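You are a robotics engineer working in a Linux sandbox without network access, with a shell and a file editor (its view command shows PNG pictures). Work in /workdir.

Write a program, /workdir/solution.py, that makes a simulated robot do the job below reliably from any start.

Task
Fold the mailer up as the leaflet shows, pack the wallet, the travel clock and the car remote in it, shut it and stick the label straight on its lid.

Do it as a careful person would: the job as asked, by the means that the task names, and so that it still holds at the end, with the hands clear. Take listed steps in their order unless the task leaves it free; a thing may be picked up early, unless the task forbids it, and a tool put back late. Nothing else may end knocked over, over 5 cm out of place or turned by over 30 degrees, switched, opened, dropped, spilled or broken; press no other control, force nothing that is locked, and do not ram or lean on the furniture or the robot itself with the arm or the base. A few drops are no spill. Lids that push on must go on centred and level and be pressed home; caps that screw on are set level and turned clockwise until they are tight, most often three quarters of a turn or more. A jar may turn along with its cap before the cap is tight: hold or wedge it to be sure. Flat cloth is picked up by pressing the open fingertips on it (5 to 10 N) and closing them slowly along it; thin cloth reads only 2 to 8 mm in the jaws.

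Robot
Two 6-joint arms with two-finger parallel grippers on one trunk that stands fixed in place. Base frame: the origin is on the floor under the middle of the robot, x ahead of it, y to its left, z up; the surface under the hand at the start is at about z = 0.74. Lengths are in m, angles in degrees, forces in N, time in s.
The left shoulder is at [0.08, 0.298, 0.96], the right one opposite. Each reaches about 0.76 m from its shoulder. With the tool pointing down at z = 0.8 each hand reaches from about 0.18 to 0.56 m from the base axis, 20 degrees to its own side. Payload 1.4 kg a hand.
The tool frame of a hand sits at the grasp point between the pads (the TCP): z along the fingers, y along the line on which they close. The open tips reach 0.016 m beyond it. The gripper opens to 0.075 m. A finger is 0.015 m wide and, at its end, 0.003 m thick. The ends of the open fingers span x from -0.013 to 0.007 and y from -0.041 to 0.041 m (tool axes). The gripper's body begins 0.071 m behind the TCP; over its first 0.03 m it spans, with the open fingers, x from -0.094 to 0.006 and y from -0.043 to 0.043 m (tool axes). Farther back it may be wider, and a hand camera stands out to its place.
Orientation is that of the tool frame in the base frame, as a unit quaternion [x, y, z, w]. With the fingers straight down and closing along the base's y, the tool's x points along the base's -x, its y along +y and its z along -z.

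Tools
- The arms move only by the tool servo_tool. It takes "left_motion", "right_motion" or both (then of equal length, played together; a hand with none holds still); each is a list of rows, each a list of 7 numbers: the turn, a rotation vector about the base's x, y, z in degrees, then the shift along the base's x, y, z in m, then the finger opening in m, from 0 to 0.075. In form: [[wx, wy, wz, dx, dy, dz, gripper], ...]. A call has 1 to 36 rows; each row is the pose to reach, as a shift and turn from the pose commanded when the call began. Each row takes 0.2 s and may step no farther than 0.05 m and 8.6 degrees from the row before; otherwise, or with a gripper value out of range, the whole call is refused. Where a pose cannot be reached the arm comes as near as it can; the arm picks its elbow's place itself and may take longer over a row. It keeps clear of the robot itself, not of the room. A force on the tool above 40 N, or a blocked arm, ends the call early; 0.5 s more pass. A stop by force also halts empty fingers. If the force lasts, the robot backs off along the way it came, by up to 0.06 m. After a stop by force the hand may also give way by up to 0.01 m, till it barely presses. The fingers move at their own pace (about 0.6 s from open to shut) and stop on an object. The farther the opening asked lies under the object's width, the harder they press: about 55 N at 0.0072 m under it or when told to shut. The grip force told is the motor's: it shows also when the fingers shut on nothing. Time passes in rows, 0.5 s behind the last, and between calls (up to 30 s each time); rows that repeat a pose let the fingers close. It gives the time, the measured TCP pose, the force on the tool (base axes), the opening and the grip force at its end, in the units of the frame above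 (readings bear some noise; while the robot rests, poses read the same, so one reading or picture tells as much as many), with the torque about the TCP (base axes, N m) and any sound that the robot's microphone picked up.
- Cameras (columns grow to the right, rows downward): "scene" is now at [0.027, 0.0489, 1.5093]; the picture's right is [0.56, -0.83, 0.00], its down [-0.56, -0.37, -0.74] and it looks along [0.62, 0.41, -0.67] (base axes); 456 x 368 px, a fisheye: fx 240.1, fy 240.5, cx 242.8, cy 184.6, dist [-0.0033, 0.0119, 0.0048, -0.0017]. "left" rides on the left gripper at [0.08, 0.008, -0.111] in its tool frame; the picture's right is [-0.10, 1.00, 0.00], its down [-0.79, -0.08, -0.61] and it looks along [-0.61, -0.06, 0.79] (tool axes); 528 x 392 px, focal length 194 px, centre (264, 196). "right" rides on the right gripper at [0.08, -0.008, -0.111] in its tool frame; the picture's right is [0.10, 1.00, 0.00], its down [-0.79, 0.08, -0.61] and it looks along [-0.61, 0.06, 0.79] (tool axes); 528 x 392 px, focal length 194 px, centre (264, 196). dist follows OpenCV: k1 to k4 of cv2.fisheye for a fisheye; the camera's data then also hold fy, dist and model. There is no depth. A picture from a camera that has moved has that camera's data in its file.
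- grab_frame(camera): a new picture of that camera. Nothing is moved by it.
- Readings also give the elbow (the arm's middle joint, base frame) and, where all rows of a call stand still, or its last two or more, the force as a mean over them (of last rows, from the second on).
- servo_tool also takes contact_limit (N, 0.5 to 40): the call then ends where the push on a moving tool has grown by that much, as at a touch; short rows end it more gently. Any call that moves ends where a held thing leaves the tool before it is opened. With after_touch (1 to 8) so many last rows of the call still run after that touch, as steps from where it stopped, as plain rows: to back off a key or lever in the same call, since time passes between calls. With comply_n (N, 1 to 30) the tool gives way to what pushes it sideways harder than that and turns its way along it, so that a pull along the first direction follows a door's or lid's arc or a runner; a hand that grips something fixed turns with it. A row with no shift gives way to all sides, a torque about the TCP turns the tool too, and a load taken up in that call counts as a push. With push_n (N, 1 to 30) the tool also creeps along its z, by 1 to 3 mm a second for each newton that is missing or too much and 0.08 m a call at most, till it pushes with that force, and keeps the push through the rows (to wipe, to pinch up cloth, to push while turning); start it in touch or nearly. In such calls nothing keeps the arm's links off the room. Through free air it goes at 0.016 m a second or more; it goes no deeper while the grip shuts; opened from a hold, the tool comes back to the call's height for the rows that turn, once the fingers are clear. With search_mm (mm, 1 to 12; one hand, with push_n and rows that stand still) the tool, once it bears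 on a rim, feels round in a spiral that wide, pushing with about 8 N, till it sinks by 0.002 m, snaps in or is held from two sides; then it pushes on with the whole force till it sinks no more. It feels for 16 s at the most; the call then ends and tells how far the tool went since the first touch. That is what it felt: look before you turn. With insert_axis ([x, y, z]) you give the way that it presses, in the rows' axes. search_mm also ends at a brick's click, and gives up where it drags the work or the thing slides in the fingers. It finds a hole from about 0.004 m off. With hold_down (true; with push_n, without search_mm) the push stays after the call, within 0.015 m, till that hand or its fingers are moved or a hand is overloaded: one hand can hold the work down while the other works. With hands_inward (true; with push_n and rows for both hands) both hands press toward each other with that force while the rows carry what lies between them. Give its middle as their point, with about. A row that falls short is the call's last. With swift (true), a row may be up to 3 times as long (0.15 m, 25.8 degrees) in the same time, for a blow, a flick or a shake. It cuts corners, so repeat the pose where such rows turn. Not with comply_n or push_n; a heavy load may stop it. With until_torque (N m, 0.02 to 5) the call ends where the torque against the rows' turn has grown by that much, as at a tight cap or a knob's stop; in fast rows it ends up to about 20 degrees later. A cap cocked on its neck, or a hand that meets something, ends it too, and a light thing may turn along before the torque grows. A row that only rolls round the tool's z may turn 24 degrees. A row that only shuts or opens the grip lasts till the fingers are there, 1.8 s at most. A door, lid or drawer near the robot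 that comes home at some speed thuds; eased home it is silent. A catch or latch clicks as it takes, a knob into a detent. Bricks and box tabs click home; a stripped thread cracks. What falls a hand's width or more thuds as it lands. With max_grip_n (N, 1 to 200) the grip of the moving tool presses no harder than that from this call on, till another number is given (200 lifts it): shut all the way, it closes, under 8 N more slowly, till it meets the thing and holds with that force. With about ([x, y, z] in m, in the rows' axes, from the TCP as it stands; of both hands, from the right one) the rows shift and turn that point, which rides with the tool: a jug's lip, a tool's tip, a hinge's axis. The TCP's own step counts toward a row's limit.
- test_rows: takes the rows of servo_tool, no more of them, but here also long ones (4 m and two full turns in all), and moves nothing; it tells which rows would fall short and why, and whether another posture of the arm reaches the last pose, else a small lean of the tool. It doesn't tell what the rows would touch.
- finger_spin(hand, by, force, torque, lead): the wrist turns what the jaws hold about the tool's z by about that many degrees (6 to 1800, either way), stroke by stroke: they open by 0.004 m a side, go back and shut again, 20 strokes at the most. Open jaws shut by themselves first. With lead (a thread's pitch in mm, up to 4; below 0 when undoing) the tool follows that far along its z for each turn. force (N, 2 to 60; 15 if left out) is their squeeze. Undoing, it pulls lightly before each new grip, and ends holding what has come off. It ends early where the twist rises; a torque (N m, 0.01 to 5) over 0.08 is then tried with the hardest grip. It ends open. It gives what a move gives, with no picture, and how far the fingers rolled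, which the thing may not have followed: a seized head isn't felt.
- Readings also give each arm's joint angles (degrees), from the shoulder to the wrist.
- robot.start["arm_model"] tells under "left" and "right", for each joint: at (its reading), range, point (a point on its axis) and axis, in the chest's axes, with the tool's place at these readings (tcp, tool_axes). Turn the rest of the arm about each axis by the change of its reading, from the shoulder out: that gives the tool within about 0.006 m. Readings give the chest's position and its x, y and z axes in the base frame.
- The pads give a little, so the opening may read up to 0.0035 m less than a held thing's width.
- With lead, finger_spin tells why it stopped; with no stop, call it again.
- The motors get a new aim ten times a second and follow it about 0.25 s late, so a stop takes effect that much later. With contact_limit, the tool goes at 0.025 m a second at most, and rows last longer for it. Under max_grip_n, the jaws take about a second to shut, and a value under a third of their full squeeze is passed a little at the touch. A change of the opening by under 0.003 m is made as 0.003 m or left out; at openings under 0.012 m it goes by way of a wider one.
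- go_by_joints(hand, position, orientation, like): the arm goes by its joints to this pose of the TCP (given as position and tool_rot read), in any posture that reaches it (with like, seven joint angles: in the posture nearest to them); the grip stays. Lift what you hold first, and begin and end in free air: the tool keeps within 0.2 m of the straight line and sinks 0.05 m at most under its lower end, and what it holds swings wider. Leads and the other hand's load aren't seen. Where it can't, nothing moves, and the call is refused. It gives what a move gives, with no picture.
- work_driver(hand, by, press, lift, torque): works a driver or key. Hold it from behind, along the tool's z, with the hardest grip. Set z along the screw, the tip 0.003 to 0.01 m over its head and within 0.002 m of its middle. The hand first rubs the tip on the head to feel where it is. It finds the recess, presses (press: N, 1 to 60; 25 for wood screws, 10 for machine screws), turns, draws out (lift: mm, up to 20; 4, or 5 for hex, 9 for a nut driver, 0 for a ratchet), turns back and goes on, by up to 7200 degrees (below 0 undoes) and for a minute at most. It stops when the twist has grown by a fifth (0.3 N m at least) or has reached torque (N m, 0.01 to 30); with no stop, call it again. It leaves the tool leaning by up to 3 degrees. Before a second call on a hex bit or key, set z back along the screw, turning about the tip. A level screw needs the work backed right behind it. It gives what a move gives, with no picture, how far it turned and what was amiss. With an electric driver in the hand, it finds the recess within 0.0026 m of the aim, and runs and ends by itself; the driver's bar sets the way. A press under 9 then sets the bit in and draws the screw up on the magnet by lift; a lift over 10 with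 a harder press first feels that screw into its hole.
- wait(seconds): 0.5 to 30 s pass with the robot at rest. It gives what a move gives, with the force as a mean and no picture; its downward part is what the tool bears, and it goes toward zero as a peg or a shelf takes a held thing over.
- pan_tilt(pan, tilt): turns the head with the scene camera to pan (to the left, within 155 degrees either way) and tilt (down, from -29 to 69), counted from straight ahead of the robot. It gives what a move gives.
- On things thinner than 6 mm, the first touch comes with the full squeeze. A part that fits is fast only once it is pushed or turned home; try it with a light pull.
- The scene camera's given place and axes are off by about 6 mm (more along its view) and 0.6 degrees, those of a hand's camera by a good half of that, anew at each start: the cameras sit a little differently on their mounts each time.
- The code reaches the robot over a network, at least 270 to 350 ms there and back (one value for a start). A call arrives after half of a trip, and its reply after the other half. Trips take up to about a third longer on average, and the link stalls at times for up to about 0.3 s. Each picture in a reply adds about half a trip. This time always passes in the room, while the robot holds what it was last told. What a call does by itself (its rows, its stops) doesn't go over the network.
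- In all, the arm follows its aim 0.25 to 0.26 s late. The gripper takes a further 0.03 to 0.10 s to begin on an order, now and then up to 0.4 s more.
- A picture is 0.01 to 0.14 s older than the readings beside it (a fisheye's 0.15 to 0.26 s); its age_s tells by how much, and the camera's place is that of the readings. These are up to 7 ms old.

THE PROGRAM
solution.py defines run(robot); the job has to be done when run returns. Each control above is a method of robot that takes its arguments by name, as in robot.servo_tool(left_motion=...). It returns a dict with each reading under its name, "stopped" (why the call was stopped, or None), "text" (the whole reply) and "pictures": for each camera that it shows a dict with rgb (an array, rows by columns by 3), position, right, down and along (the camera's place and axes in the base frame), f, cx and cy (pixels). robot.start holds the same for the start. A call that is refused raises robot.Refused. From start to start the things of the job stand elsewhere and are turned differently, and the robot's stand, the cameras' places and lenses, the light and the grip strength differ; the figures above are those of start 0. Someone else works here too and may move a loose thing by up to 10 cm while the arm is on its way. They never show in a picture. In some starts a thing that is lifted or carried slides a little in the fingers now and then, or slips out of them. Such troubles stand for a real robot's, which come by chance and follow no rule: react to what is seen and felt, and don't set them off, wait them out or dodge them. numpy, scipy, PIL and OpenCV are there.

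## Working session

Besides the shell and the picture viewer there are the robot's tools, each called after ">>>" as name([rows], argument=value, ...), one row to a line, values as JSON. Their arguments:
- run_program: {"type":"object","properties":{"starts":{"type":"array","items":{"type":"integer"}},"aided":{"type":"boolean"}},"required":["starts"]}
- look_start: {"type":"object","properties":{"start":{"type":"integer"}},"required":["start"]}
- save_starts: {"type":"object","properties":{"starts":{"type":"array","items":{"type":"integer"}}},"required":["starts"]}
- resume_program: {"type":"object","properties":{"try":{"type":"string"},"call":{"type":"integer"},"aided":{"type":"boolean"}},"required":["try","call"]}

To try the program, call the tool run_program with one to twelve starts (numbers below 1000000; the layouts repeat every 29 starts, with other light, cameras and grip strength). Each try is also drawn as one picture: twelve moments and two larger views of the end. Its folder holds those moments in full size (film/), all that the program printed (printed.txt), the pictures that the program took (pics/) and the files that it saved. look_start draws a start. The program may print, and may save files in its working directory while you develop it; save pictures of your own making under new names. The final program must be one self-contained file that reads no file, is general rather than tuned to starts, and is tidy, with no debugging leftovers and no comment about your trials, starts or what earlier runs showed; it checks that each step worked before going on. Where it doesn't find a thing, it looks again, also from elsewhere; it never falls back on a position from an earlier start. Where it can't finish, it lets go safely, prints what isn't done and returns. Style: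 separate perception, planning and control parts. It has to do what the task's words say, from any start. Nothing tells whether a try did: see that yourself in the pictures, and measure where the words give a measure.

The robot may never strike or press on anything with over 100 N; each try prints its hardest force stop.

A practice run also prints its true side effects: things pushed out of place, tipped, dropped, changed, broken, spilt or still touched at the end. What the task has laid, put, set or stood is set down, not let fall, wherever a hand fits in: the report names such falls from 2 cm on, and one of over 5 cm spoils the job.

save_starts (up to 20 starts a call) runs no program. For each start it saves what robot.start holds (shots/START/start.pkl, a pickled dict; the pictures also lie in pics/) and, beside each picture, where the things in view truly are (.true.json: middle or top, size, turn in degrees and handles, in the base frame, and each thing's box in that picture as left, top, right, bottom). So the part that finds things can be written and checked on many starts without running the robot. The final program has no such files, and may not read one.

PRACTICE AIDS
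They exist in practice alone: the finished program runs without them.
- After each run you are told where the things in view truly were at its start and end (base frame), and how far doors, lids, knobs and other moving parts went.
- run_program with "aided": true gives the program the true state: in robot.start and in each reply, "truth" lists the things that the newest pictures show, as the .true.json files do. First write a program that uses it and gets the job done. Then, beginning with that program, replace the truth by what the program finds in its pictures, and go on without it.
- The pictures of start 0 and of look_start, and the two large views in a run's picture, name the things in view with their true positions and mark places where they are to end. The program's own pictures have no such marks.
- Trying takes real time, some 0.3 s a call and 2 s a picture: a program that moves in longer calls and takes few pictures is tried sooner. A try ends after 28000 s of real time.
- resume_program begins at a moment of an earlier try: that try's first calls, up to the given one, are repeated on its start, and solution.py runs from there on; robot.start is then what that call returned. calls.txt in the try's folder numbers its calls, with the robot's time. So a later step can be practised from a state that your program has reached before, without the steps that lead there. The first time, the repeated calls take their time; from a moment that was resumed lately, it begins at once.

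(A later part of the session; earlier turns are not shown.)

```bash
cd /workdir && cat src/2_perception.py
```

```text
# ======================================================================================================================
# Perception
# ======================================================================================================================

class Picture:
    """A picture with its camera's place and its pixels sorted by colour, measured against the table's own."""

    def __init__(self, shot, axes, origin, arms, tint=None):
        self.axes, self.origin = axes, origin
        self.focal = np.array([shot['f'], shot.get('fy', shot['f'])])
        self.fisheye = shot['dist'] if shot.get('model') == 'fisheye' else None
        self.centre = np.array([shot['cx'], shot['cy']]) - 0.5
        self.rgb = cv2.GaussianBlur(np.asarray(shot['rgb'], np.float32), (0, 0), 0.7)
        log = np.log(self.rgb + 5)
        warm, red, light = log[..., 0] - log[..., 2], log[..., 0] - log[..., 1], log.mean(2)
        if tint is None:
            lit = light > np.log(35)
            bluest = lit & (np.abs(warm - np.percentile(warm[lit], 4)) < 0.1)
            tint = np.median(warm[bluest]), np.median(red[bluest])
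        self.tint = tint
        warm, red = warm - tint[0], red - tint[1]
        table = warm < 0.14
        light = light - np.median(light[table & (light > np.log(35))] if table.mean() > 0.03 else light)
        table &= light > -0.9
        card = (warm > 0.55) & (red > 0.2) & (red < 0.62)
        seen = ~self.hidden_by(*arms)
        grey = seen & ~table & (warm < 0.55)
        self.layers = {'table': table, 'card': card, 'ground': table | card, 'thing': seen & ~table & ~card,
                       'red': seen & (red > 0.62), 'pale': grey & (light > -0.15), 'dark': grey & (light < -0.25),
                       'white': grey & (light > 0.1)}
        self.layers['not card'] = seen & ~card
        self.layers['not white'] = ~self.layers['white'] & (light < 0.35) & seen

    def project(self, points):
        local = (points - self.origin) @ self.axes
        if self.fisheye is None:
            return self.centre + self.focal * local[..., :2] / np.maximum(local[..., 2:], 5)
        off = np.linalg.norm(local[..., :2], axis=-1, keepdims=True) + 1e-9
        angle = np.arctan2(off, local[..., 2:])
        bent = angle * np.polyval([*self.fisheye[::-1], 1], angle ** 2)
        return self.centre + self.focal * local[..., :2] * bent / off

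    def paint(self, clouds):
        """The mask of the pixels that convex clouds of points cover."""
        mask = np.zeros(self.rgb.shape[:2], np.uint8)
        for cloud in clouds:
            cloud = cloud[(cloud - self.origin) @ self.axes[:, 2] > 15]
            if len(cloud) > 2:
                cv2.fillConvexPoly(mask, cv2.convexHull((16 * self.project(cloud)).astype(np.int32)), 1, shift=4)
        return mask > 0

    def cover(self, shape):
        return self.paint(np.vstack([solid.corners, solid.points[::3]]) @ R.T + t for solid, R, t in shape)

    def hidden_by(self, middles, radii):
        apart = np.linalg.norm(middles - self.origin, axis=1) > radii + 35
        ball = unit(np.array([v for v in itertools.product((-1, 0, 1), repeat=3) if any(v)], float))
        return self.paint(middles[apart, None] + (radii[apart, None, None] + 3) * ball)

    def read(self, mask, pixels):
        """A mask's values at pixels; False outside the picture."""
        u, v = np.moveaxis(np.round(pixels).astype(int), -1, 0)
        height, width = mask.shape
        return (u >= 0) & (u < width) & (v >= 0) & (v < height) & mask[v.clip(0, height - 1), u.clip(0, width - 1)]

    def silhouette(self, shape):
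        """The points on a shape's outline in this picture: their solid, place in it, pixel and outward normal."""
        found = []
        for number, (solid, R, t) in enumerate(shape):
            eye = (self.origin - t) @ R
            across = unit(np.cross(solid.starts - eye, solid.tangents))
            heights = (solid.corners - eye) @ across.T
            sense = (heights.max(0) < 0.01).astype(int) - (heights.min(0) > -0.01)
            chosen = sense[solid.edge_of] != 0
            edges, local = solid.edge_of[chosen], solid.points[chosen]
            if solid.half[2] <= BOARD / 2:      # a board's cut edge is dark: the edge that shows is its near face's
                local[:, 2] = solid.middle[2] + np.copysign(solid.half[2], eye[2])
            found.append((np.full(len(edges), number), local, local @ R.T + t, solid.tangents[edges] @ R.T,
                          (sense[:, None] * across)[edges] @ R.T))
        owners, local, points, tangents, outward = map(np.concatenate, zip(*found))
        pixels = self.project(points)
        normals = unit(self.project(points + 0.2 * tangents) - pixels)[:, ::-1] * [1, -1]
        normals *= np.sign(((self.project(points + 0.2 * outward) - pixels) * normals).sum(1, keepdims=True))
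        clear = ~self.cover(shape)
        free = self.read(clear, pixels + 2.8 * normals) & self.read(clear, pixels + 4.5 * normals)
        free &= (points - self.origin) @ self.axes[:, 2] > 30
        return owners[free], local[free], pixels[free], normals[free]

    def find_edges(self, pixels, normals, radius, inside, outside):
        """Where along each normal one layer gives way to another: whether it does, and how many pixels out."""
        steps = np.arange(-radius - 3, radius + 3.1, 0.5)
        track = pixels[:, None] + steps[:, None] * normals[:, None]
        colours = np.stack([map_coordinates(self.rgb[..., c], [track[..., 1], track[..., 0]], order=1)
                            for c in range(3)], -1)
        change = np.linalg.norm(colours[:, 7:-3] - colours[:, 3:-7], axis=-1)
        peak = (change[:, 1:-1] >= change[:, :-2]) & (change[:, 1:-1] >= change[:, 2:])
        valid = self.read(self.layers[inside], track[:, 1:-11]) & self.read(self.layers[outside], track[:, 11:-1])
        strength = change[:, 1:-1] * peak * valid / (1 + (steps[6:-6] / (2 * radius)) ** 2)
        best, rows = strength.argmax(1), np.arange(len(pixels))
        before, at, after = (change[rows, best + k] for k in range(3))
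        fine = np.clip(0.25 * (before - after) / np.minimum(before - 2 * at + after, -1e-6), -0.25, 0.25)
        return strength[rows, best] > 8, steps[6:-6][best] + fine

    def support(self, shape, number):
        """How well the edges of one board of a shape show: each point that should be in view counts from -1 to 1."""
        solid, R, t = shape[number]
        eye = (self.origin - t) @ R - solid.middle
        if abs(eye[2]) < 0.25 * np.linalg.norm(eye) or np.linalg.norm(eye) > 450:
            return 0
        near = (solid.points[:, 2] > solid.middle[2]) == (eye[2] > 0)
        points, tangents = solid.points[near] @ R.T + t, solid.tangents[solid.edge_of[near]] @ R.T
        pixels = self.project(points)
        normals = unit(self.project(points + 0.2 * tangents) - pixels)[:, ::-1] * [1, -1]
        seen = self.read(self.layers['ground'], pixels - 4 * normals) & self.read(self.layers['ground'], pixels + 4 * normals)
        for other, R, t in shape[:number] + shape[number + 1:]:
            start, ends = (self.origin - t) @ R, (points - t) @ R
            share = (start[2] - BOARD / 2) / (start[2] - ends[:, 2:] + 1e-9)
            seen &= (np.abs(share[:, 0] - 0.49) > 0.49) | (other.distance(start + share * (ends - start)) > 0)
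        track = pixels[:, None] + np.arange(-3, 4)[:, None] * normals[:, None]
        light = np.log(5 + map_coordinates(self.rgb[..., 0], [track[..., 1], track[..., 0]], order=1))
        return (np.clip(np.abs(light[:, 3:] - light[:, :-3]).max(1) / 0.08, 0, 2) - 1)[seen].sum()

    def shadow(self, points):
        """Where on the table's plane the camera sees points."""
        return (self.origin + (points - self.origin) * self.origin[2] / (self.origin[2] - points[:, 2:]))[:, :2]


PLAN_STEP = 4


def plan_grid(middle, half):
    xs, ys = (m + PLAN_STEP * np.arange(-(h // PLAN_STEP), h // PLAN_STEP + 1) for m, h in zip(middle, half))
    return np.stack(np.meshgrid(xs, ys, 0., indexing='ij'), -1)[:, :, 0]


def large_patches(mask, share, width):
    """The patches of a mask that are wider than so many cells and have a share of the largest one's area."""
    _, patches, stats, _ = cv2.connectedComponentsWithStats(cv2.morphologyEx(np.uint8(mask), cv2.MORPH_OPEN, np.ones((width, width))))
    areas = stats[1:, cv2.CC_STAT_AREA]
    return np.isin(patches, 1 + np.flatnonzero(areas >= share * areas.max(initial=0)))


def find_table(picture):
    """The rectangle round the table's colour."""
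    grid = plan_grid((600, 0), (480, 950))
    blue = large_patches(picture.read(picture.layers['table'], picture.project(grid)), 0.1, 7)
    if not blue.any():
        raise Trouble('the table is not in view')
    return cv2.boxPoints(cv2.minAreaRect(np.float32(grid[blue][:, :2]))).astype(float)


def find_leaflet(picture, world):
    """The upright block round the leaflet's pale patch that takes up least of the table."""
    grid = plan_grid((600, 0), (480, 950))
    on_table = world.inside_table(grid) > 20
    pale = large_patches(picture.read(picture.layers['pale'], picture.project(grid)) & on_table, 1, 3)
    if pale.sum() * PLAN_STEP ** 2 < 150 ** 2:
        return []
    blocks = []
    for yaw in range(0, 90, 2):
        patch, table = (to_local((0, 0, yaw), grid[cells])[:, :2] for cells in (pale, on_table))
        low, high = patch.min(0), patch.max(0)
        blocks.append((((table >= low) & (table <= high)).all(1).sum(), yaw, low[0], high[0], low[1], high[1]))
    _, yaw, *bounds = min(blocks)
    return alone(Solid(rectangle(*bounds), 0, 270, 50), rot(Z, yaw))


def match(picture, contrast, shape, guess, reach, yaws):
    """The pose near a guess at which a shape's shadow covers most of its colour and is ringed by the ground's.

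    contrast gives for points on the table 1 where they show the colour and -1 where they show the ground.
    """
    shadows = [[picture.shadow(corners_of([one])) for one in moved(shape, *frame([*guess[:2], yaw]))] for yaw in yaws]
    cloud = np.concatenate(sum(shadows, []))
    middle, half = (cloud.max(0) + cloud.min(0)) / 2, np.ptp(cloud, axis=0) / 2 + 24
    plan, patch = np.float32(contrast(plan_grid(middle, half + reach))), plan_grid(middle, half)
    best = (-np.inf, None)
    for yaw, shadow in zip(yaws, shadows):
        mask = np.zeros(patch.shape[:2], np.uint8)
        for points in shadow:
            cells = 16 * (points - patch[0, 0, :2])[:, ::-1] / PLAN_STEP
            cv2.fillConvexPoly(mask, cv2.convexHull(cells.astype(np.int32)), 1, shift=4)
        ring = cv2.dilate(mask, np.ones((9, 9))) - mask
        scores = cv2.matchTemplate(plan, np.float32(mask / mask.sum() - ring / ring.sum()) / 2, cv2.TM_CCORR)
        cell = np.unravel_index(scores.argmax(), scores.shape)
        if scores[cell] > best[0]:
            shift = PLAN_STEP * (cell - (np.array(scores.shape) - 1) / 2)
            best = scores[cell], np.array([*(guess[:2] + shift * (1 - corners_of(shape)[:, 2].mean() / picture.origin[2])), yaw])
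    return best


Fit = namedtuple('Fit', 'values covariance count share')


def fit(pictures, shape_of, start, spread, inside, outside, radii):
    """The values near a start for which a shape's outline lies on the edges in the pictures."""
    start = np.array(start, float)
    values, prior, nudge = start.copy(), np.diag(1 / np.square(spread, dtype=float)), 0.05
    for radius in radii:
        shape = shape_of(values)
        nudged = [[np.array(column) for column in list(zip(*shape_of(values + nudge * e)))[1:]] for e in np.eye(len(start))]
        slopes, gaps, expected = [np.zeros((0, len(start)))], [np.zeros(0)], 0
        for picture in pictures:
            owners, local, pixels, normals = picture.silhouette(shape)
            if not len(owners):
                continue
            found, gap = picture.find_edges(pixels, normals, radius, inside, outside)
            shifts = [((picture.project(apply(R[owners], local) + t[owners]) - pixels) * normals).sum(1) for R, t in nudged]
            slopes.append(np.stack(shifts, 1)[found] / nudge)
            gaps.append(gap[found])
            expected += (picture.read(picture.layers[inside], pixels - 3 * normals)
                         | picture.read(picture.layers[outside], pixels - 3 * normals)).sum()
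        slopes, gaps, step = np.concatenate(slopes), np.concatenate(gaps), np.zeros(len(start))
        for scale in radius * np.array([1, 0.5, 0.3, 0.2, 0.2]):
            weights = 1 / (1 + ((gaps - slopes @ step) / scale) ** 2)
            information = slopes.T @ (weights[:, None] * slopes) + prior
            step = np.linalg.solve(information, slopes.T @ (weights * gaps) + prior @ (start - values))
        values += step
    count = int((np.abs(gaps - slopes @ step) < 1.5).sum())
    return Fit(values, np.linalg.inv(information), count, count / max(expected, 1))


# How a thing looks: its colour and the ground's for finding it, and the layers on the two sides of its outline.
Look = namedtuple('Look', 'colour ground inside outside period')
LOOKS = {'mailer': Look('card', 'table', 'card', 'table', 360),
         'wallet': Look('red', 'ground', 'thing', 'ground', 180),
         'clock': Look('pale', 'ground', 'thing', 'ground', 180),
         'remote': Look('dark', 'ground', 'thing', 'ground', 180),
         'label': Look('white', 'dark', 'white', 'not white', 180)}
Sighting = namedtuple('Sighting', 'camera motors axes origin weight placing')


class Calibration:
    """The errors of both arms and of the scene camera, worked out from sightings of the flat blank."""

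    ARM_SPREAD = np.r_[0.7, 1, 1, 1.5, 1.5, 3, [0.25] * 3, [3.5] * 3, [0.5] * 3, [5] * 3]
    USUAL = -0.75 * np.isin(np.arange(42), (13, 31))           # both shoulders lean back a little
    SCENE_SPREAD = np.r_[[0.6] * 3, 6, 6, 9]
    HAND_NOISE, SCENE_NOISE = np.r_[[0.05] * 3, [0.3] * 3], np.r_[[0.01] * 3, [0.1] * 3]

    def __init__(self):
        self.errors = self.USUAL.copy()
        self.placings = []
        self.sightings = []

    def arm(self, side, errors=None):
        errors = self.errors if errors is None else errors
        return Arm(side, errors[:18] if side == RIGHT else errors[18:36])

    def scene(self, axes, origin, errors=None):
        errors = self.errors if errors is None else errors
        return axes @ rotation(errors[36:39]), origin + axes @ errors[39:42]

    def add(self, picture, camera, state):
        """Measures a camera's place from the blank. state holds the arm's motor angles or the scene camera's place."""
        pose, origin = self.placings[-1], picture.origin
        blank = moved(mailer_shape({}), *frame(pose))

        def seen_from(shift):
            back = rotation(shift[:3]).T
            return moved(blank, back, origin - back @ (origin + shift[3:]))

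        first = not any(s.camera == camera for s in self.sightings)
        radii = (8, 5, 3, 3) if camera == 'scene' else (40, 28, 18, 10, 5, 3, 3) if first else (24, 14, 8, 4, 3)
        found = fit([picture], seen_from, np.zeros(6), [4] * 3 + [15] * 3, 'card', 'table', radii)
        if found.count < 70 or found.share < 0.6:
            return False
        R, t = frame(pose)
        noise = self.SCENE_NOISE if camera == 'scene' else self.HAND_NOISE
        weight = np.linalg.cholesky(np.linalg.inv(0.5 * found.covariance + np.diag(noise ** 2))).T
        self.sightings.append(Sighting(camera, state, R.T @ rotation(found.values[:3]) @ picture.axes,
                                       R.T @ (origin + found.values[3:] - t), weight, len(self.placings) - 1))
        return True

    def misfits(self, values):
        """How far each sighting lies from what the errors and the blank's placings predict, in spreads."""
        placings, misfits = values[42:].reshape(-1, 3), np.zeros((len(self.sightings), 6))
        for camera in {s.camera for s in self.sightings}:
            numbers = [n for n, s in enumerate(self.sightings) if s.camera == camera]
            _, states, axes, origins, weights, placing = zip(*(self.sightings[n] for n in numbers))
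            if camera == 'scene':
                own_axes, own_origins = self.scene(*map(np.array, zip(*states)), values)
            else:
                arm = self.arm(camera, values)
                own_axes, own_origins = arm.camera(arm.from_motors(np.array(states)))
            R, t = frame(placings[list(placing)])
            gaps = np.hstack([turn_between(R @ np.array(axes), own_axes), own_origins - apply(R, origins) - t])
            misfits[numbers] = apply(np.array(weights), gaps)
        return misfits

    def solve(self):
        """Gauss-Newton steps in which sightings that fit badly count less."""
        values = np.r_[self.errors, np.ravel(self.placings)]
        usual = np.r_[self.USUAL, values[42:]]
        prior = np.diag(np.r_[self.ARM_SPREAD, self.ARM_SPREAD, self.SCENE_SPREAD, np.full(len(values) - 42, 100)] ** -2.)
        for _ in range(2):
            gaps = self.misfits(values).ravel()
            slopes = np.stack([self.misfits(values + 0.01 * e).ravel() - gaps for e in np.eye(len(values))], 1) / 0.01
            weights = np.ones(len(gaps))
            for _ in range(6):
                step = np.linalg.solve(slopes.T @ (weights[:, None] * slopes) + prior, prior @ (usual - values) - slopes.T @ (weights * gaps))
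                weights = np.repeat(1 / (1 + ((gaps + slopes @ step).reshape(-1, 6) ** 2).mean(1) / 9), 6)
            values = values + step
        self.errors, self.placings = values[:42], list(values[42:].reshape(-1, 3))
        return np.sqrt(np.mean(self.misfits(values) ** 2, axis=1))


class Eyes:
    """Takes pictures and keeps the world up to date with them. A camera is 'scene' or a hand's side."""

    def __init__(self, rig, world):
        self.rig, self.world = rig, world
        self.calibration = Calibration()
        self.tints = {}

    def take(self, camera):
        """A new picture, and the state of the camera from which its place was reckoned."""
        shot = self.rig.grab(camera)
        if camera == 'scene':
            u, _, v = np.linalg.svd(np.array([shot['right'], shot['down'], shot['along']]).T)
            state = u @ v, 1000 * np.array(shot['position']) - TABLE_TOP
            place = self.calibration.scene(*state)
        else:
            hand = self.rig.hands[camera]
            state = hand.bent_motors()
            place = hand.arm.camera(hand.arm.from_motors(state))
        arms = [np.concatenate(parts) for parts in zip(*(hand.spheres() for hand in self.rig.hands.values()))]
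        picture = Picture(shot, *place, arms, self.tints.get(camera))
        self.tints[camera] = picture.tint
        return picture, state

    def pictures(self, *cameras):
        return [self.take(camera)[0] for camera in cameras]

    def calibrate(self, camera):
        """Adds a sighting of the flat blank, if the camera sees enough of it."""
        picture, state = self.take(camera)
        if not self.calibration.add(picture, camera, state):
            return False
        self.misfits = self.calibration.solve()
        for side, hand in self.rig.hands.items():
            hand.arm = self.calibration.arm(side)
        self.world.poses['mailer'] = self.calibration.placings[-1]
        return True

    def search(self, name, picture, guess=(500, 0, 0), reach=(400, 760), turn=180, step=10, least=0.3):
        """The coarse pose of a thing near a guess, or None."""
        world, look, pose = self.world, LOOKS[name], np.array(guess, float)
        layer = picture.layers[look.colour].astype(int) - picture.layers[look.ground]
        if name in ITEM_SIZES:
            layer = np.where((layer > 0) & ~picture.cover(world.shape('feeder') + world.leaflet + TRUNK), 1, -1)

        def contrast(grid):
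            pixels = picture.project(grid)
            return (picture.read(layer > 0, pixels).astype(int) - picture.read(layer < 0, pixels)) * (world.inside_table(grid) > 0)

        shape, turn = world.shape(name, (0, 0, 0)), min(turn, look.period / 2)
        _, pose = match(picture, contrast, shape, pose, np.array(reach), pose[2] + np.arange(-turn, turn + 1, step))
        self.score, pose = match(picture, contrast, shape, pose, np.array([40, 40]), pose[2] + step * np.arange(-1, 1.1, 0.25))
        return pose if self.score > least else None

    def find_feeder(self, picture):
        """The pose of the label on its feeder, which lies behind it, or None."""
        pose = self.search('label', picture)
        if pose is None:
            return None
        pose = max((pose + [0, 0, turn] for turn in (0, 90, 180, 270)),
                   key=lambda turned: picture.layers['thing'][picture.cover(self.world.shape('feeder', turned))].mean())
        return self.refine('label', [picture], pose).values

    def refine(self, name, pictures, guess, radii=(8, 5, 3), spread=(12, 12, 10)):
        look = LOOKS[name]
        return fit(pictures, lambda pose: self.world.shape(name, pose), guess, spread, look.inside, look.outside, radii)

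    def scan_fold(self, pictures, name, angles):
        """Sets a fold to the angle at which the mailer covers most card and least table, and the panel's edges show."""
        R, t = frame(self.world.poses['mailer'])
        worth = [p.layers['card'].astype(float) - p.layers['table'] for p in pictures]
        sizes = [np.sum((p.origin - t) ** 2) / np.prod(p.focal) for p in pictures]
        scores = []
        for angle in angles:
            shape = moved(mailer_shape({**self.world.folds, name: angle}), R, t)
            scores.append(sum(size * w[p.cover(shape)].sum() + 40 * p.support(shape, list(PANELS).index(name))
                              for p, w, size in zip(pictures, worth, sizes)) - 0.5 * abs(angle - self.world.folds[name]))
        self.world.folds[name] = float(angles[int(np.argmax(scores))])

    def fit_mailer(self, pictures, loose, radii, spread=(8, 8, 4)):
        """Fits the mailer's pose and its loose folds to the pictures."""
        world = self.world

        def shape_of(values):
            return moved(mailer_shape({**world.folds, **dict(zip(loose, values[3:]))}), *frame(values[:3]))

        start = np.r_[world.poses['mailer'], [world.folds[name] for name in loose]]
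        return fit(pictures, shape_of, start, np.r_[spread, [4] * len(loose)], 'card', 'not card', radii)

    def find_item(self, name, picture):
        pose = self.search(name, picture, least=0.35)
        return None if pose is None else self.refine(name, [picture], pose, (4, 3), (4, 4, 5)).values

    def find_blank(self, picture):
        pose = self.search('mailer', picture)
        return None if pose is None else self.refine('mailer', [picture], pose).values

    def notice_shift(self):
        """Begins a new placing of the blank if it has been moved since the last."""
        picture, = self.pictures('scene')
        known = self.calibration.placings[-1]
        found = self.refine('mailer', [picture], known)
        pose = found.values if found.share > 0.6 else self.find_blank(picture)
        if pose is not None and np.linalg.norm(pose_change(known, pose) * [1, 1, 3]) > 8:
            self.calibration.placings.append(pose)

    def close_up(self, name, side):
        """Measures the pose of an item or the label with a hand's camera. Tells whether it is about where it was."""
        picture, = self.pictures(side)
        pose = self.search(name, picture, self.world.poses[name], (24, 24), 15, 5, 0.4)
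        if pose is not None:
            self.world.poses[name] = self.refine(name, [picture], pose, (7, 4, 3), (5, 5, 5)).values
        return pose is not None

    def sees_in_box(self, name):
        """Whether enough of an item's colour shows in the box's opening."""
        (picture,), pose = self.pictures('scene'), self.world.poses['mailer']
        opening, item = picture.cover(moved(OPENING, *frame(pose))), picture.cover(self.world.shape(name, pose))
        self.score = picture.layers[LOOKS[name].colour][opening].sum() / item.sum()
        return self.score > 0.25

    def find_stuck_label(self, guess):
        """The pose of the label on the lid, near a guess, or None."""
        pictures = self.pictures('scene', *SIDES)
        found = self.refine('label', pictures, self.refine('label', pictures[:1], guess).values, (5, 3))
        self.score = found.share
        return found.values if found.count > 40 and found.share > 0.5 else None

    def track_mailer(self, pictures, scans):
        """Measures the mailer's pose and folds. scans gives the angles to try for the folds that may have changed much."""
        world = self.world
        loose = [name for name in PANELS if name in scans or name in world.loose]
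        pose, folds = world.poses['mailer'], dict(world.folds)
        for reach, turn in ((0, 0), (40, 10), (160, 40), (200, 180)):
            guess = self.search('mailer', pictures[0], pose, (reach, reach), turn, 5) if reach else pose
            if guess is None:
                continue
            world.poses['mailer'] = guess
            world.poses['mailer'] = self.fit_mailer(pictures, [], (12, 7, 4)).values
            for name, angles in scans.items():
                self.scan_fold(pictures, name, angles)
            found = self.fit_mailer(pictures, loose, (6, 4, 3))
            world.poses['mailer'] = found.values[:3]
            world.folds.update(zip(loose, found.values[3:]))
            self.share = found.share
            if found.count > 100 and found.share > 0.6:
                return True
            world.poses['mailer'] = pose
            world.folds.update(folds)
        return False
```

```bash
cd /workdir && sed -n '1,420p' src/3_planning.py
```

```text
# ======================================================================================================================
# Planning
# ======================================================================================================================

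def stance(forward, lean=0, yaw=0, heading=0):
    """Tool axes. With all angles 0 the fingers point down and close along x, and the camera is toward -y. The tool is
    turned by yaw, leant to +x, its tips are swung to +y, and the whole is turned by heading."""
    return rot(Z, heading) @ rot(X, forward) @ rot(Y, lean) @ rot(Z, yaw + 90) @ np.diag([-1., 1, -1])


class Aim:
    """A waypoint of a hand: where a point of the tool is to be, the tool's axes, the opening and the force to exert.

    The tool's point lies between the tips, or on the inner face of finger 1 or -1, edge toward the camera and depth
    behind the tips. The way to it is made at pace mm a row, and it is held for dwell rows. Where a waypoint has a
    stay, the force is corrected till the point is really there, and kept up for so many seconds.
    """

    def __init__(self, point, axes, grip=0, force=(0, 0, 0), finger=0, edge=0, depth=0, torque=(0, 0, 0), pace=10, dwell=0):
        self.point, self.axes, self.grip = np.array(point, float), axes, grip
        self.force, self.torque = np.array(force, float), np.array(torque, float)
        self.at = np.array([edge, finger * grip / 2, 16 - depth], float)
        self.pace, self.dwell, self.stay = pace, dwell, 0

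    def but(self, **changes):
        changed = copy.copy(self)
        changed.__dict__.update(changes)
        return changed

    def shifted(self, shift, **changes):
        return self.but(point=self.point + shift, **changes)

    def for_side(self, side):
        """The same waypoint for the right hand, and its mirror image for the left."""
        mirror, swap = np.array([side, 1, 1]), np.array([1, side, 1])
        return self.but(point=mirror * self.point, axes=mirror[:, None] * self.axes * swap, at=swap * self.at,
                        force=mirror * self.force, torque=side * mirror * self.torque)

    def moved(self, R, t):
        return self.but(point=apply(R, self.point) + t, axes=R @ self.axes, force=apply(R, self.force),
                        torque=apply(R, self.torque))

    def placed(self, pose):
        return self.moved(*frame(pose))

    def drawn_back(self, distance, **changes):
        return self.shifted(-distance * self.axes[..., 2], **changes)

    @property
    def tool(self):
        return self.axes, self.point - apply(self.axes, self.at)


def placed(aims, side, pose):
    return [aim.for_side(side).placed(pose) for aim in aims]


def pose_change(start, end):
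    change = np.array(end, float) - start
    change[..., 2] = wrap(change[..., 2])
    return change


def poses_between(start, end):
    return np.linspace(start, end, 2 + int(np.linalg.norm((end - start) * POSE_WEIGHTS) / 20))[1:]


def parked(side):
    return Aim((200, -500 * side, 265), stance(0, 0, -40 * side, -90), 75, dwell=2)


def sweep(make, start, stop, step=5, pace=10, dwell=0):
    """The waypoints that a function makes for evenly spaced values."""
    values = np.linspace(start, stop, int(np.ceil(abs(stop - start) / step)) + 1)
    return [make(value).but(pace=pace, dwell=dwell * (value == stop)) for value in values]


def overfold(make, start, peak, pace, stay=2):
    """The waypoints that push a fold to a peak past its place, as it springs back, and give its crease time to set."""
    *way, last = sweep(make, start, peak, pace=pace, dwell=3)
    return [*way, last.but(stay=stay)]


# ---- Room and routes -------------------------------------------------------------------------------------------------

def clearance(middles, radii, shape):
    """How far sets of spheres keep from a shape."""
    return np.min([(solid.distance((middles - t) @ R) - radii).min(-1) for solid, R, t in shape], axis=0)


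def room_for(arm, aim, obstacles):
    """The room (mm) that waypoints leave to the obstacles and to the ends of the arm's joints."""
    q = arm.solve(*aim.tool)
    pushed = q + arm.GIVE * arm.torques(arm.links(q), aim.point, aim.force, aim.torque)
    spheres = arm.spheres(q, aim.grip)
    return np.min([3 * arm.slack(q), 3 * arm.slack(pushed), clearance(*spheres, obstacles), arm.own_room(*spheres)], axis=0)


def find_route(start, goal, samples, room, weights, margin):
    """The shortest way over sample points on which room() keeps a margin, or what it has near the two ends."""
    ends = np.array([start, goal], float)
    allowed = np.minimum(room(ends) - 2, margin)

    def free(points):
        return room(points) >= np.minimum(margin, (allowed + 0.12 * cdist(points * weights, ends * weights)).min(1))

    def passable(a, b):
        return free(np.linspace(a, b, 3 + int(np.linalg.norm((b - a) * weights) / 12))).all()

    if passable(*ends):
        return ends
    nodes = np.vstack([ends, samples[free(samples)]])
    lengths = cdist(nodes * weights, nodes * weights) + 40
    checked = set()
    for _ in range(400):
        _, previous = dijkstra(lengths, indices=1, return_predecessors=True)
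        if previous[0] < 0:
            break
        route = [0]
        while route[-1] != 1:
            route.append(previous[route[-1]])
        for a, b in zip(route, route[1:]):
            if (a, b) not in checked and not passable(nodes[a], nodes[b]):
                lengths[a, b] = lengths[b, a] = np.inf
                break
            checked.add((a, b))
        else:
            return nodes[route]
    return None


def arm_route(hand, goal, grip, obstacles, other):
    """Joint angles by way of which a hand gets to a goal, clear of the obstacles, the table and the other arm."""
    other_middles, other_radii = other.spheres()

    def room(q):
        middles, radii = hand.arm.spheres(q, grip, hand.load)
        apart = cdist(middles.reshape(-1, 3), other_middles).reshape(*middles.shape[:2], -1) - other_radii
        return np.min([clearance(middles, radii, obstacles), (middles[..., 2] - radii).min(1), 8 * hand.arm.slack(q),
                       (apart.min(2) - radii).min(1), hand.arm.own_room(middles, radii)], axis=0)

    random = np.random.default_rng(0)
    for margin, scatter in ((22, 14), (14, 22), (8, 10), (3, 18)):
        share = np.clip(random.uniform(-0.3, 1.3, (400, 1)), 0, 1)
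        samples = hand.q + share * (goal - hand.q) + random.normal(0, scatter, (400, 6)) * random.uniform(0.3, 1.3, (400, 1))
        route = find_route(hand.q, goal, samples, room, np.array([7, 7, 6, 3.5, 3.5, 1.5]), margin)
        if route is not None:
            return route
    raise Trouble('a hand finds no free way')


# ---- Manoeuvres ------------------------------------------------------------------------------------------------------
# Each is a list of waypoints in the mailer's frame, written for the right hand. It begins in free air. A hold ends
# holding and is left by running it backward; the others end in free air.

def drag(side, points):
    """In the world's frame: a fingertip presses on the blank and goes through points, and on for what it loses."""
    ways = unit(np.diff(points, axis=0, prepend=points[:1]))
    aims = [Aim(point + [0, 0, BOARD], stance(ramp(x, [230, 450, 620], [-10, 10, 40]), 18 * side, side * ramp(x, [230, 330], [50, 0]), -90),
                force=3.5 * way - [0, 0, 5], pace=12) for point, x, way in zip(points, points[:, 0], ways)]
    down, up = aims[0].but(force=np.zeros(3)), aims[-1].shifted(6 * ways[-1], force=np.zeros(3))
    return [down.shifted((0, 0, 40)), down, *aims, aims[-1].shifted(8 * ways[-1], dwell=2), up.but(force=aims[0].force), up,
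            up.shifted((0, 0, 40))]


def hold_far_outer_wall(press=16):
    def down(z):
        return Aim((-142, 10, z), stance(10, 35), edge=5)

    return [down(50), down(3), down(3).but(force=np.array([-3., 0, -press]), dwell=1)]


def prise_inner_wall(push=8):
    """A fingertip bears on the cut edge of the flat inner wall and takes it up by friction."""
    def edge(x, z, inward=0, down=0, **timing):
        return Aim((x, -22, z), stance(10, 10), 25, (-inward, 0, -down), finger=-1, edge=5, **timing)

    def arc(angle, radius=70.2, effort=1):
        c, s = cs(angle)
        along, across = effort * ramp(angle, [30, 70], [push, 4]), effort * min(1.7, 0.16 * angle)
        return Aim((176 + radius * c, -22, 0.5 + radius * s), stance(10, 10 + 0.1 * angle), 25,
                   (-along * c - across * s, 0, across * c - along * s), finger=-1, edge=5)

    return [edge(256, 60), edge(256, 10), edge(256, 1), edge(256, 1, 0, 1.5, dwell=1), edge(249, 0, 2, 1.5, pace=3),
            edge(246, 0, 4, 3, pace=3, dwell=1), edge(246, 0, push, 3, dwell=4),
            *sweep(arc, 4, 40, 4, pace=4), *sweep(arc, 45, 100, pace=6, dwell=3),
            arc(100, effort=0), arc(100, 95, 0), Aim((215, -22, 115), stance(10, 10), 25, pace=15)]


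def on_inner_wall(angle, forward=0, grip=0, radius=48, press=0, tilt=0, shift=(0, 0, 0), **timing):
    """The jaws round the inner wall, with the base tilted about its front (tilt > 0) or back hinge."""
    c, s = cs(angle)
    hinge, T = np.array([0, -49 if tilt > 0 else 49, 1.5]), rot(X, tilt)
    point = T @ ([175 + radius * c, 0, 2 + radius * s] - hinge) + hinge + shift
    return Aim(point, T @ rot(Y, 90 - angle) @ stance(forward), grip, (0, 0, -press), depth=16, **timing)


def hold_inner_wall(angle, upright=90, press=2):
    steep = min(angle + 14, upright - 2)
    return [on_inner_wall(steep, grip=50, radius=110), on_inner_wall(steep, grip=50, dwell=2), on_inner_wall(steep, dwell=4),
            *sweep(lambda a: on_inner_wall(a, press=2), steep + 2, upright), on_inner_wall(upright, press=press, dwell=1)]


ANCHORED = 72                                                 # the inner wall's angle as it holds the blank down
TILTS = {'front': (80, -18, 1.0), 'back': (-75, 55, 1.2)}     # the tilt, the hands' lead and the slide per degree


def regrip_inner_wall(before, after):
    return [on_inner_wall(90, before, dwell=1), on_inner_wall(90, before, 12, dwell=2),
            on_inner_wall(90, after, 12, dwell=2), on_inner_wall(90, after, dwell=3)]


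def tilt_base(wall):
    """Both hands tip the base over a long wall's hinge, which breaks that crease."""
    peak, lead, slide = TILTS[wall]

    def at(tilt, press):
        return on_inner_wall(90, lead, press=press, tilt=tilt, shift=(0, slide * tilt, 0))

    return [at(0, 0), *sweep(lambda t: at(t, 5), peak / 16, peak, dwell=3), *sweep(lambda t: at(t, 2), peak * 15 / 16, 0)]


def push_front_wall(angle, peak, x=-50):
    """The shut fingertips push the front wall over from behind."""
    def at(a, effort=1, off=0):
        c, s = cs(a)
        force = effort * ramp(a, [40, 80, 145], [0.5, 3, 3.5])
        if a < 90:
            return Aim((x, -52 - 72 * c - 1.5 * s - off, 72 * s - 13.5), stance(18, 15, 90), force=(0, force, 0))
        return Aim((x, -49 - 57 * c - 4.5 * s, 1.5 + 57 * s - 3 * c), stance(18, 15, 90), force=(0, force * s, force * c))

    first = at(angle, 0, 15)
    return [first.shifted((0, 0, 85 - first.point[2])), first, at(angle, 0), *overfold(at, angle + 5, peak, 6, 6),
            *sweep(lambda a: at(a, 0), peak - 5, 70, 10), Aim((x, -90, 130), stance(18, 15, 90), pace=20)]


def push_back_wall(angle, peak):
    """One finger, reaching in from the side behind the lid, pushes lid and back wall over."""
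    def at(a, effort=1, x=62, off=0):
        c, s = cs(a)
        normal = np.array([0, -s, c])
        along = stance(ramp(a, [35, 90, 130, 155], [40, 0, 5, -8]), ramp(a, [35, 90, 145], [55, 55, 35]))[:, 2]
        closing = np.array([0, -cs(min(a, 135))[1], cs(min(a, 135))[0]])
        closing = unit(closing - along * (along @ closing))
        gap = 1.5 + off + (83 - x) * max(0, -along @ normal) / abs(along[0])
        return Aim(np.array([x, 49 + 192 * c, 1.5 + 192 * s]) - gap * normal, np.stack([np.cross(closing, along), closing, along], 1),
                   50, effort * ramp(a, [35, 80, 145], [0.3, 1.2, 1.3]) * normal, finger=-1)

    return [at(angle, 0, 125, 16), at(angle, 0, off=16), at(angle, 0), *overfold(at, angle + 5, peak, 12, 10),
            *sweep(lambda a: at(a, 0), peak - 5, 80, pace=15), at(80, 0, off=20), at(80, 0, 170, 20).but(pace=20)]


def hold_front_wall(angle, press=16):
    def at(a, grip, up=0, down=0, **timing):
        c, s = cs(a)
        return Aim((38 + up / 2, -49 - (32 + up) * c, 1.5 + (32 + up) * s), rot(X, 90 - a) @ stance(0, 28, 90), grip,
                   (0, 0, -down), **timing)

    return [at(angle, 30, 110, pace=20), at(angle, 30, dwell=3), at(angle, 0, dwell=3), at(90, 0, down=min(press, 4)),
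            at(90, 0, down=press, dwell=1)]


def shut_tips():
    depth = np.arange(0, 50, 1.5)
    front, back = np.interp(depth, [0, 56], [-7, -52]), np.interp(depth, [0, 76], [6, 10])
    thickness = np.interp(depth, [0, 20, 40, 55], [3, 7, 12, 18])
    return np.concatenate([np.stack([x, k * thickness, -depth], 1) for x in (front, back, (front + back) / 2) for k in (1, -1)])


def behind_panel(name, folds, spot, axes, force=0., off=0., inward=0.):
    """The shut fingers just touching a panel's outer face near a spot of the flat blank."""
    R, t = panel_frames(folds)[name]
    skin = shut_tips() @ axes.T @ R
    outline = np.float32(PANELS[name].solid.outline)
    over = np.array([cv2.pointPolygonTest(outline, tuple(map(float, p)), False) > 0 for p in skin[:, :2] + spot])
    over[0] = True
    return Aim(R @ [*spot, -skin[over, 2].max() - off] + t, axes, force=force * R[:, 2] - inward * R[:, 0])


def fold_front_ear(peak):
    """The shut fingers push the ear round from behind, while the other hand holds its wall."""
    def at(a, effort=1, up=38, off=0):
        axes = stance(*(ramp(a, [0, 60, 150], ys) for ys in ([28, 32, 25], [30, 30, 52], [-45, -45, -25])))
        return behind_panel('right front ear', {'front': 90, 'right front ear': a}, (132, -49 - up), axes,
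                            effort * ramp(a, [0, 15, 150], [0, 1.8, 2.8]), off)

    return [at(0, up=100, off=15), at(0, off=12), *overfold(at, 5, peak, 5), *sweep(lambda a: at(a, 0), peak - 8, 70, 10),
            at(70, 0, up=100, off=10)]


def fold_back_ear(peak):
    """The same under the lid's wing."""
    def at(a, effort=1, off=0):
        heading, lean, yaw = (ramp(a, [0, 60, 150], ys) for ys in ([5, -62, -73], [50, 50, 37], [14, 15, 0]))
        return behind_panel('right back ear', {'back': 90, 'right back ear': a}, (128, 94), stance(0, lean, yaw, heading),
                            effort * ramp(a, [0, 15, 150], [0, 2, 2.8]), off)

    back = sweep(lambda a: at(a, 0), peak - 8, 70, 10)
    return [at(0, off=14).drawn_back(50), at(0, off=14).but(dwell=1), *overfold(at, 5, peak, 5), *back, back[-1].drawn_back(80)]


def push_lid_back(wall, lid):
    """The shut fingertips bend the upright lid back, so that its wing is out of the side's way."""
    def at(bend, off=0, force=0, **timing):
        R, t = panel_frames({'back': wall, 'lid': bend})['lid']
        return Aim(R @ [60, 195, BOARD + 3 + off] + t, stance(50, 30, 90), force=-force * R[:, 2], **timing)

    return [at(lid, 45), at(lid, 5), at(-24, force=3.5, pace=6, dwell=6), at(lid, 45)]


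def hoist_side(inner):
    """The jaws take the inner wall and draw the outer wall up by it, which breaks the outer wall's crease."""
    def at(outer, fold, grip=0, push=0, radius=48, **timing):
        (c, s), (c2, s2) = cs(outer), cs(outer + fold)
        return Aim((98 + 77 * c + radius * c2, 0, 2 + 77 * s + radius * s2), rot(Y, 90 - outer - fold) @ stance(35), grip,
                   (-push * c, 0, -push * s), depth=16, **timing)

    return [at(0, inner, 30, radius=110), at(0, inner, 30, dwell=2), at(0, inner, dwell=3),
            *sweep(lambda a: at(0, a), inner + 3, 80), *sweep(lambda a: at(a, 80), 5, 20),
            *sweep(lambda a: at(a, 100 - a, push=3), 25, 70, dwell=3),
            *sweep(lambda a: at(a, ramp(a, [35, 65], [50, 35])), 65, 35), at(35, 50, 30, dwell=3), at(35, 50, 30, radius=110, pace=20)]


def on_roll(z, grip, press=0, **timing):
    """The palm on the rolled-over side, a finger each side of it."""
    return Aim((96, -32, z), stance(44), grip, (0, 0, -press), edge=8, depth=76, **timing)


def roll_side():
    """The open jaws catch outer and inner wall as a V, stand it up and close it."""
    def fork(x, z, lean, grip=75, force=(0, 0, 0), y=5, **timing):
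        return Aim((x, y, z), rot(Y, lean) @ stance(36), grip, force, finger=1, **timing)

    def vee(outer, fold, height, push):
        up, inward = cs(outer), cs(outer + 90)
        top = [98, 1.5] + 72 * up + 6 * cs(outer + ramp(fold, [105, 170], [12, 55]))
        inner_tip = top + 48 * cs(outer + fold) + 2 * cs(outer + fold - 90)
        across = [98, 1.5] + height * up - 1.5 * inward - inner_tip
        return fork(*inner_tip, -bearing(*across), np.hypot(*across), (push * inward[0], 0, push * inward[1]),
                    ramp(fold, [105, 170], [5, 10]))

    return [fork(200, 150, 30, 20), fork(197, 90, 30, 20, pace=20, dwell=2), fork(170, 94, 40, 45, pace=6),
            fork(134, 97, 50, force=(-1, 0, 0), pace=6), fork(112, 83, 50, force=(-1, 0, -1), pace=6, dwell=2),
            vee(45, 105, 66, 1).but(pace=6, dwell=4),
            *sweep(lambda a: vee(a, ramp(a, [45, 65], [105, 98]), ramp(a, [45, 70], [66, 55]), 2), 50, 90, pace=5, dwell=2),
            *sweep(lambda f: vee(90, f, ramp(f, [100, 165], [55, 29]), 1), 105, 165, pace=4, dwell=3), on_roll(88, 16, dwell=3)]


def seat_palm():
    return [on_roll(84, 22), on_roll(76, 22, pace=5), on_roll(75, 22, 10, pace=5, dwell=2)]


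def press_roll(press):
    """A light squeeze keeps the tabs over their slots while the palm presses them in; then the jaws let it slide."""
    return [on_roll(73, 0, 12, dwell=7), on_roll(73, 0, press, dwell=12)], [on_roll(73, 14, press, dwell=12)]


def leave_roll():
    return [on_roll(73, 26, 12, dwell=1), on_roll(78, 26, dwell=1), on_roll(90, 26), on_roll(170, 26, pace=20).shifted((0, -28, 0))]


def on_tuck(grip, press=0, up=0, angle=0, **timing):
    c, s = cs(angle)
    return Aim((45 + up, 49 - (32 + up) * s, 167.5 + (32 + up) * c), rot(X, angle) @ stance(0, 50, 90), grip, (0, 0, -press), **timing)


def hold_tuck(wall=90, lid=0, bend=0, press=8):
    """The jaws take the tuck flap where it is, stand the back wall upright, with a bend in the lid, and press down."""
    def at(aim, *angles):
        (R0, t0), (R, t) = (panel_frames({'back': a, 'lid': b})['lid'] for a, b in ((90, 0), angles))
        return aim.moved(R @ R0.T, t - R @ R0.T @ t0).but(force=aim.force)

    return [*(at(aim, wall, lid) for aim in (on_tuck(30, up=50, pace=20), on_tuck(30, dwell=3), on_tuck(0, dwell=3))),
            at(on_tuck(0, 3), 90, bend), at(on_tuck(0, press, dwell=1), 90, bend)]


def fold_wing(peak):
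    def at(a, effort=1, out=48, up=55, off=0):
        marks = [0, 40, 100, 160]
        axes = stance(0, ramp(a, marks, [42, 48, 52, 65]), 30, ramp(a, marks, [-22, -25, -30, -50]))
        wing = part(RIGHT, 'wing')
        return behind_panel(wing, {'back': 90, wing: a}, (87 + out, 120 + up), axes, effort * ramp(a, [0, 15, 160], [0, 3.5, 3]), off)

    return [Aim((210, 70, 170), stance(0, 45, 30, -25)), at(0, 0, 90, off=20).but(pace=20), at(0, 0, off=12).but(pace=20),
            *overfold(at, 5, peak, 6), *sweep(lambda a: at(a, 0), peak - 10, 80, 10), at(80, 0, off=20),
            at(80, 0, up=120, off=70)]


def on_wing(angle, grip=0, press=0):
    c, s = cs(angle)
    return Aim((87 + 42 * c, 49 - 42 * s, 124.5), rot(Z, 90 - angle) @ stance(55), grip, (0, 0, -press), dwell=2)


def hold_wing(angle):
    """The jaws take the wing where it is and swing it out, clear of the tuck flap's way."""
    return [on_wing(angle, 25).drawn_back(90, dwell=0, pace=20), on_wing(angle, 25), on_wing(angle), on_wing(78, press=2)]


def leave_wing():
    """The wing is swung back in, so that it goes down inside the side."""
    loose = on_wing(92, 9)
    return [on_wing(92), loose, loose.drawn_back(40, dwell=0), on_wing(70, 9).drawn_back(90, dwell=0, pace=20)]


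def crease_tuck():
    """From the hold on the tuck flap, bends it forward and lets go."""
    return [*sweep(lambda a: on_tuck(0, 6, angle=a), 0, 70, pace=8, dwell=2), *sweep(lambda a: on_tuck(0, angle=a), 65, 45, pace=8),
            on_tuck(30, angle=45, dwell=2), on_tuck(30, up=55, angle=45, pace=20), on_tuck(75, up=55, angle=20, pace=20)]


def lid_points(lid, tuck, on_flap, on_lid):
    """(y, z) of two points on the outer faces of the tuck flap and of the lid, so far from the crease between them."""
    crease = np.array([49, 72.5]) + 95 * cs(lid + 90)
    return crease + on_flap * cs(lid + tuck + 90) + 1.5 * cs(lid + tuck), crease - on_lid * cs(lid + 90) + 1.5 * cs(lid)


def across_lid(point, forward, grip, force, finger=1, lean=25):
    return Aim((0, *point), rot(X, forward) @ stance(0, lean, 90), grip, (0, *force), finger=finger, edge=5, pace=8)
```

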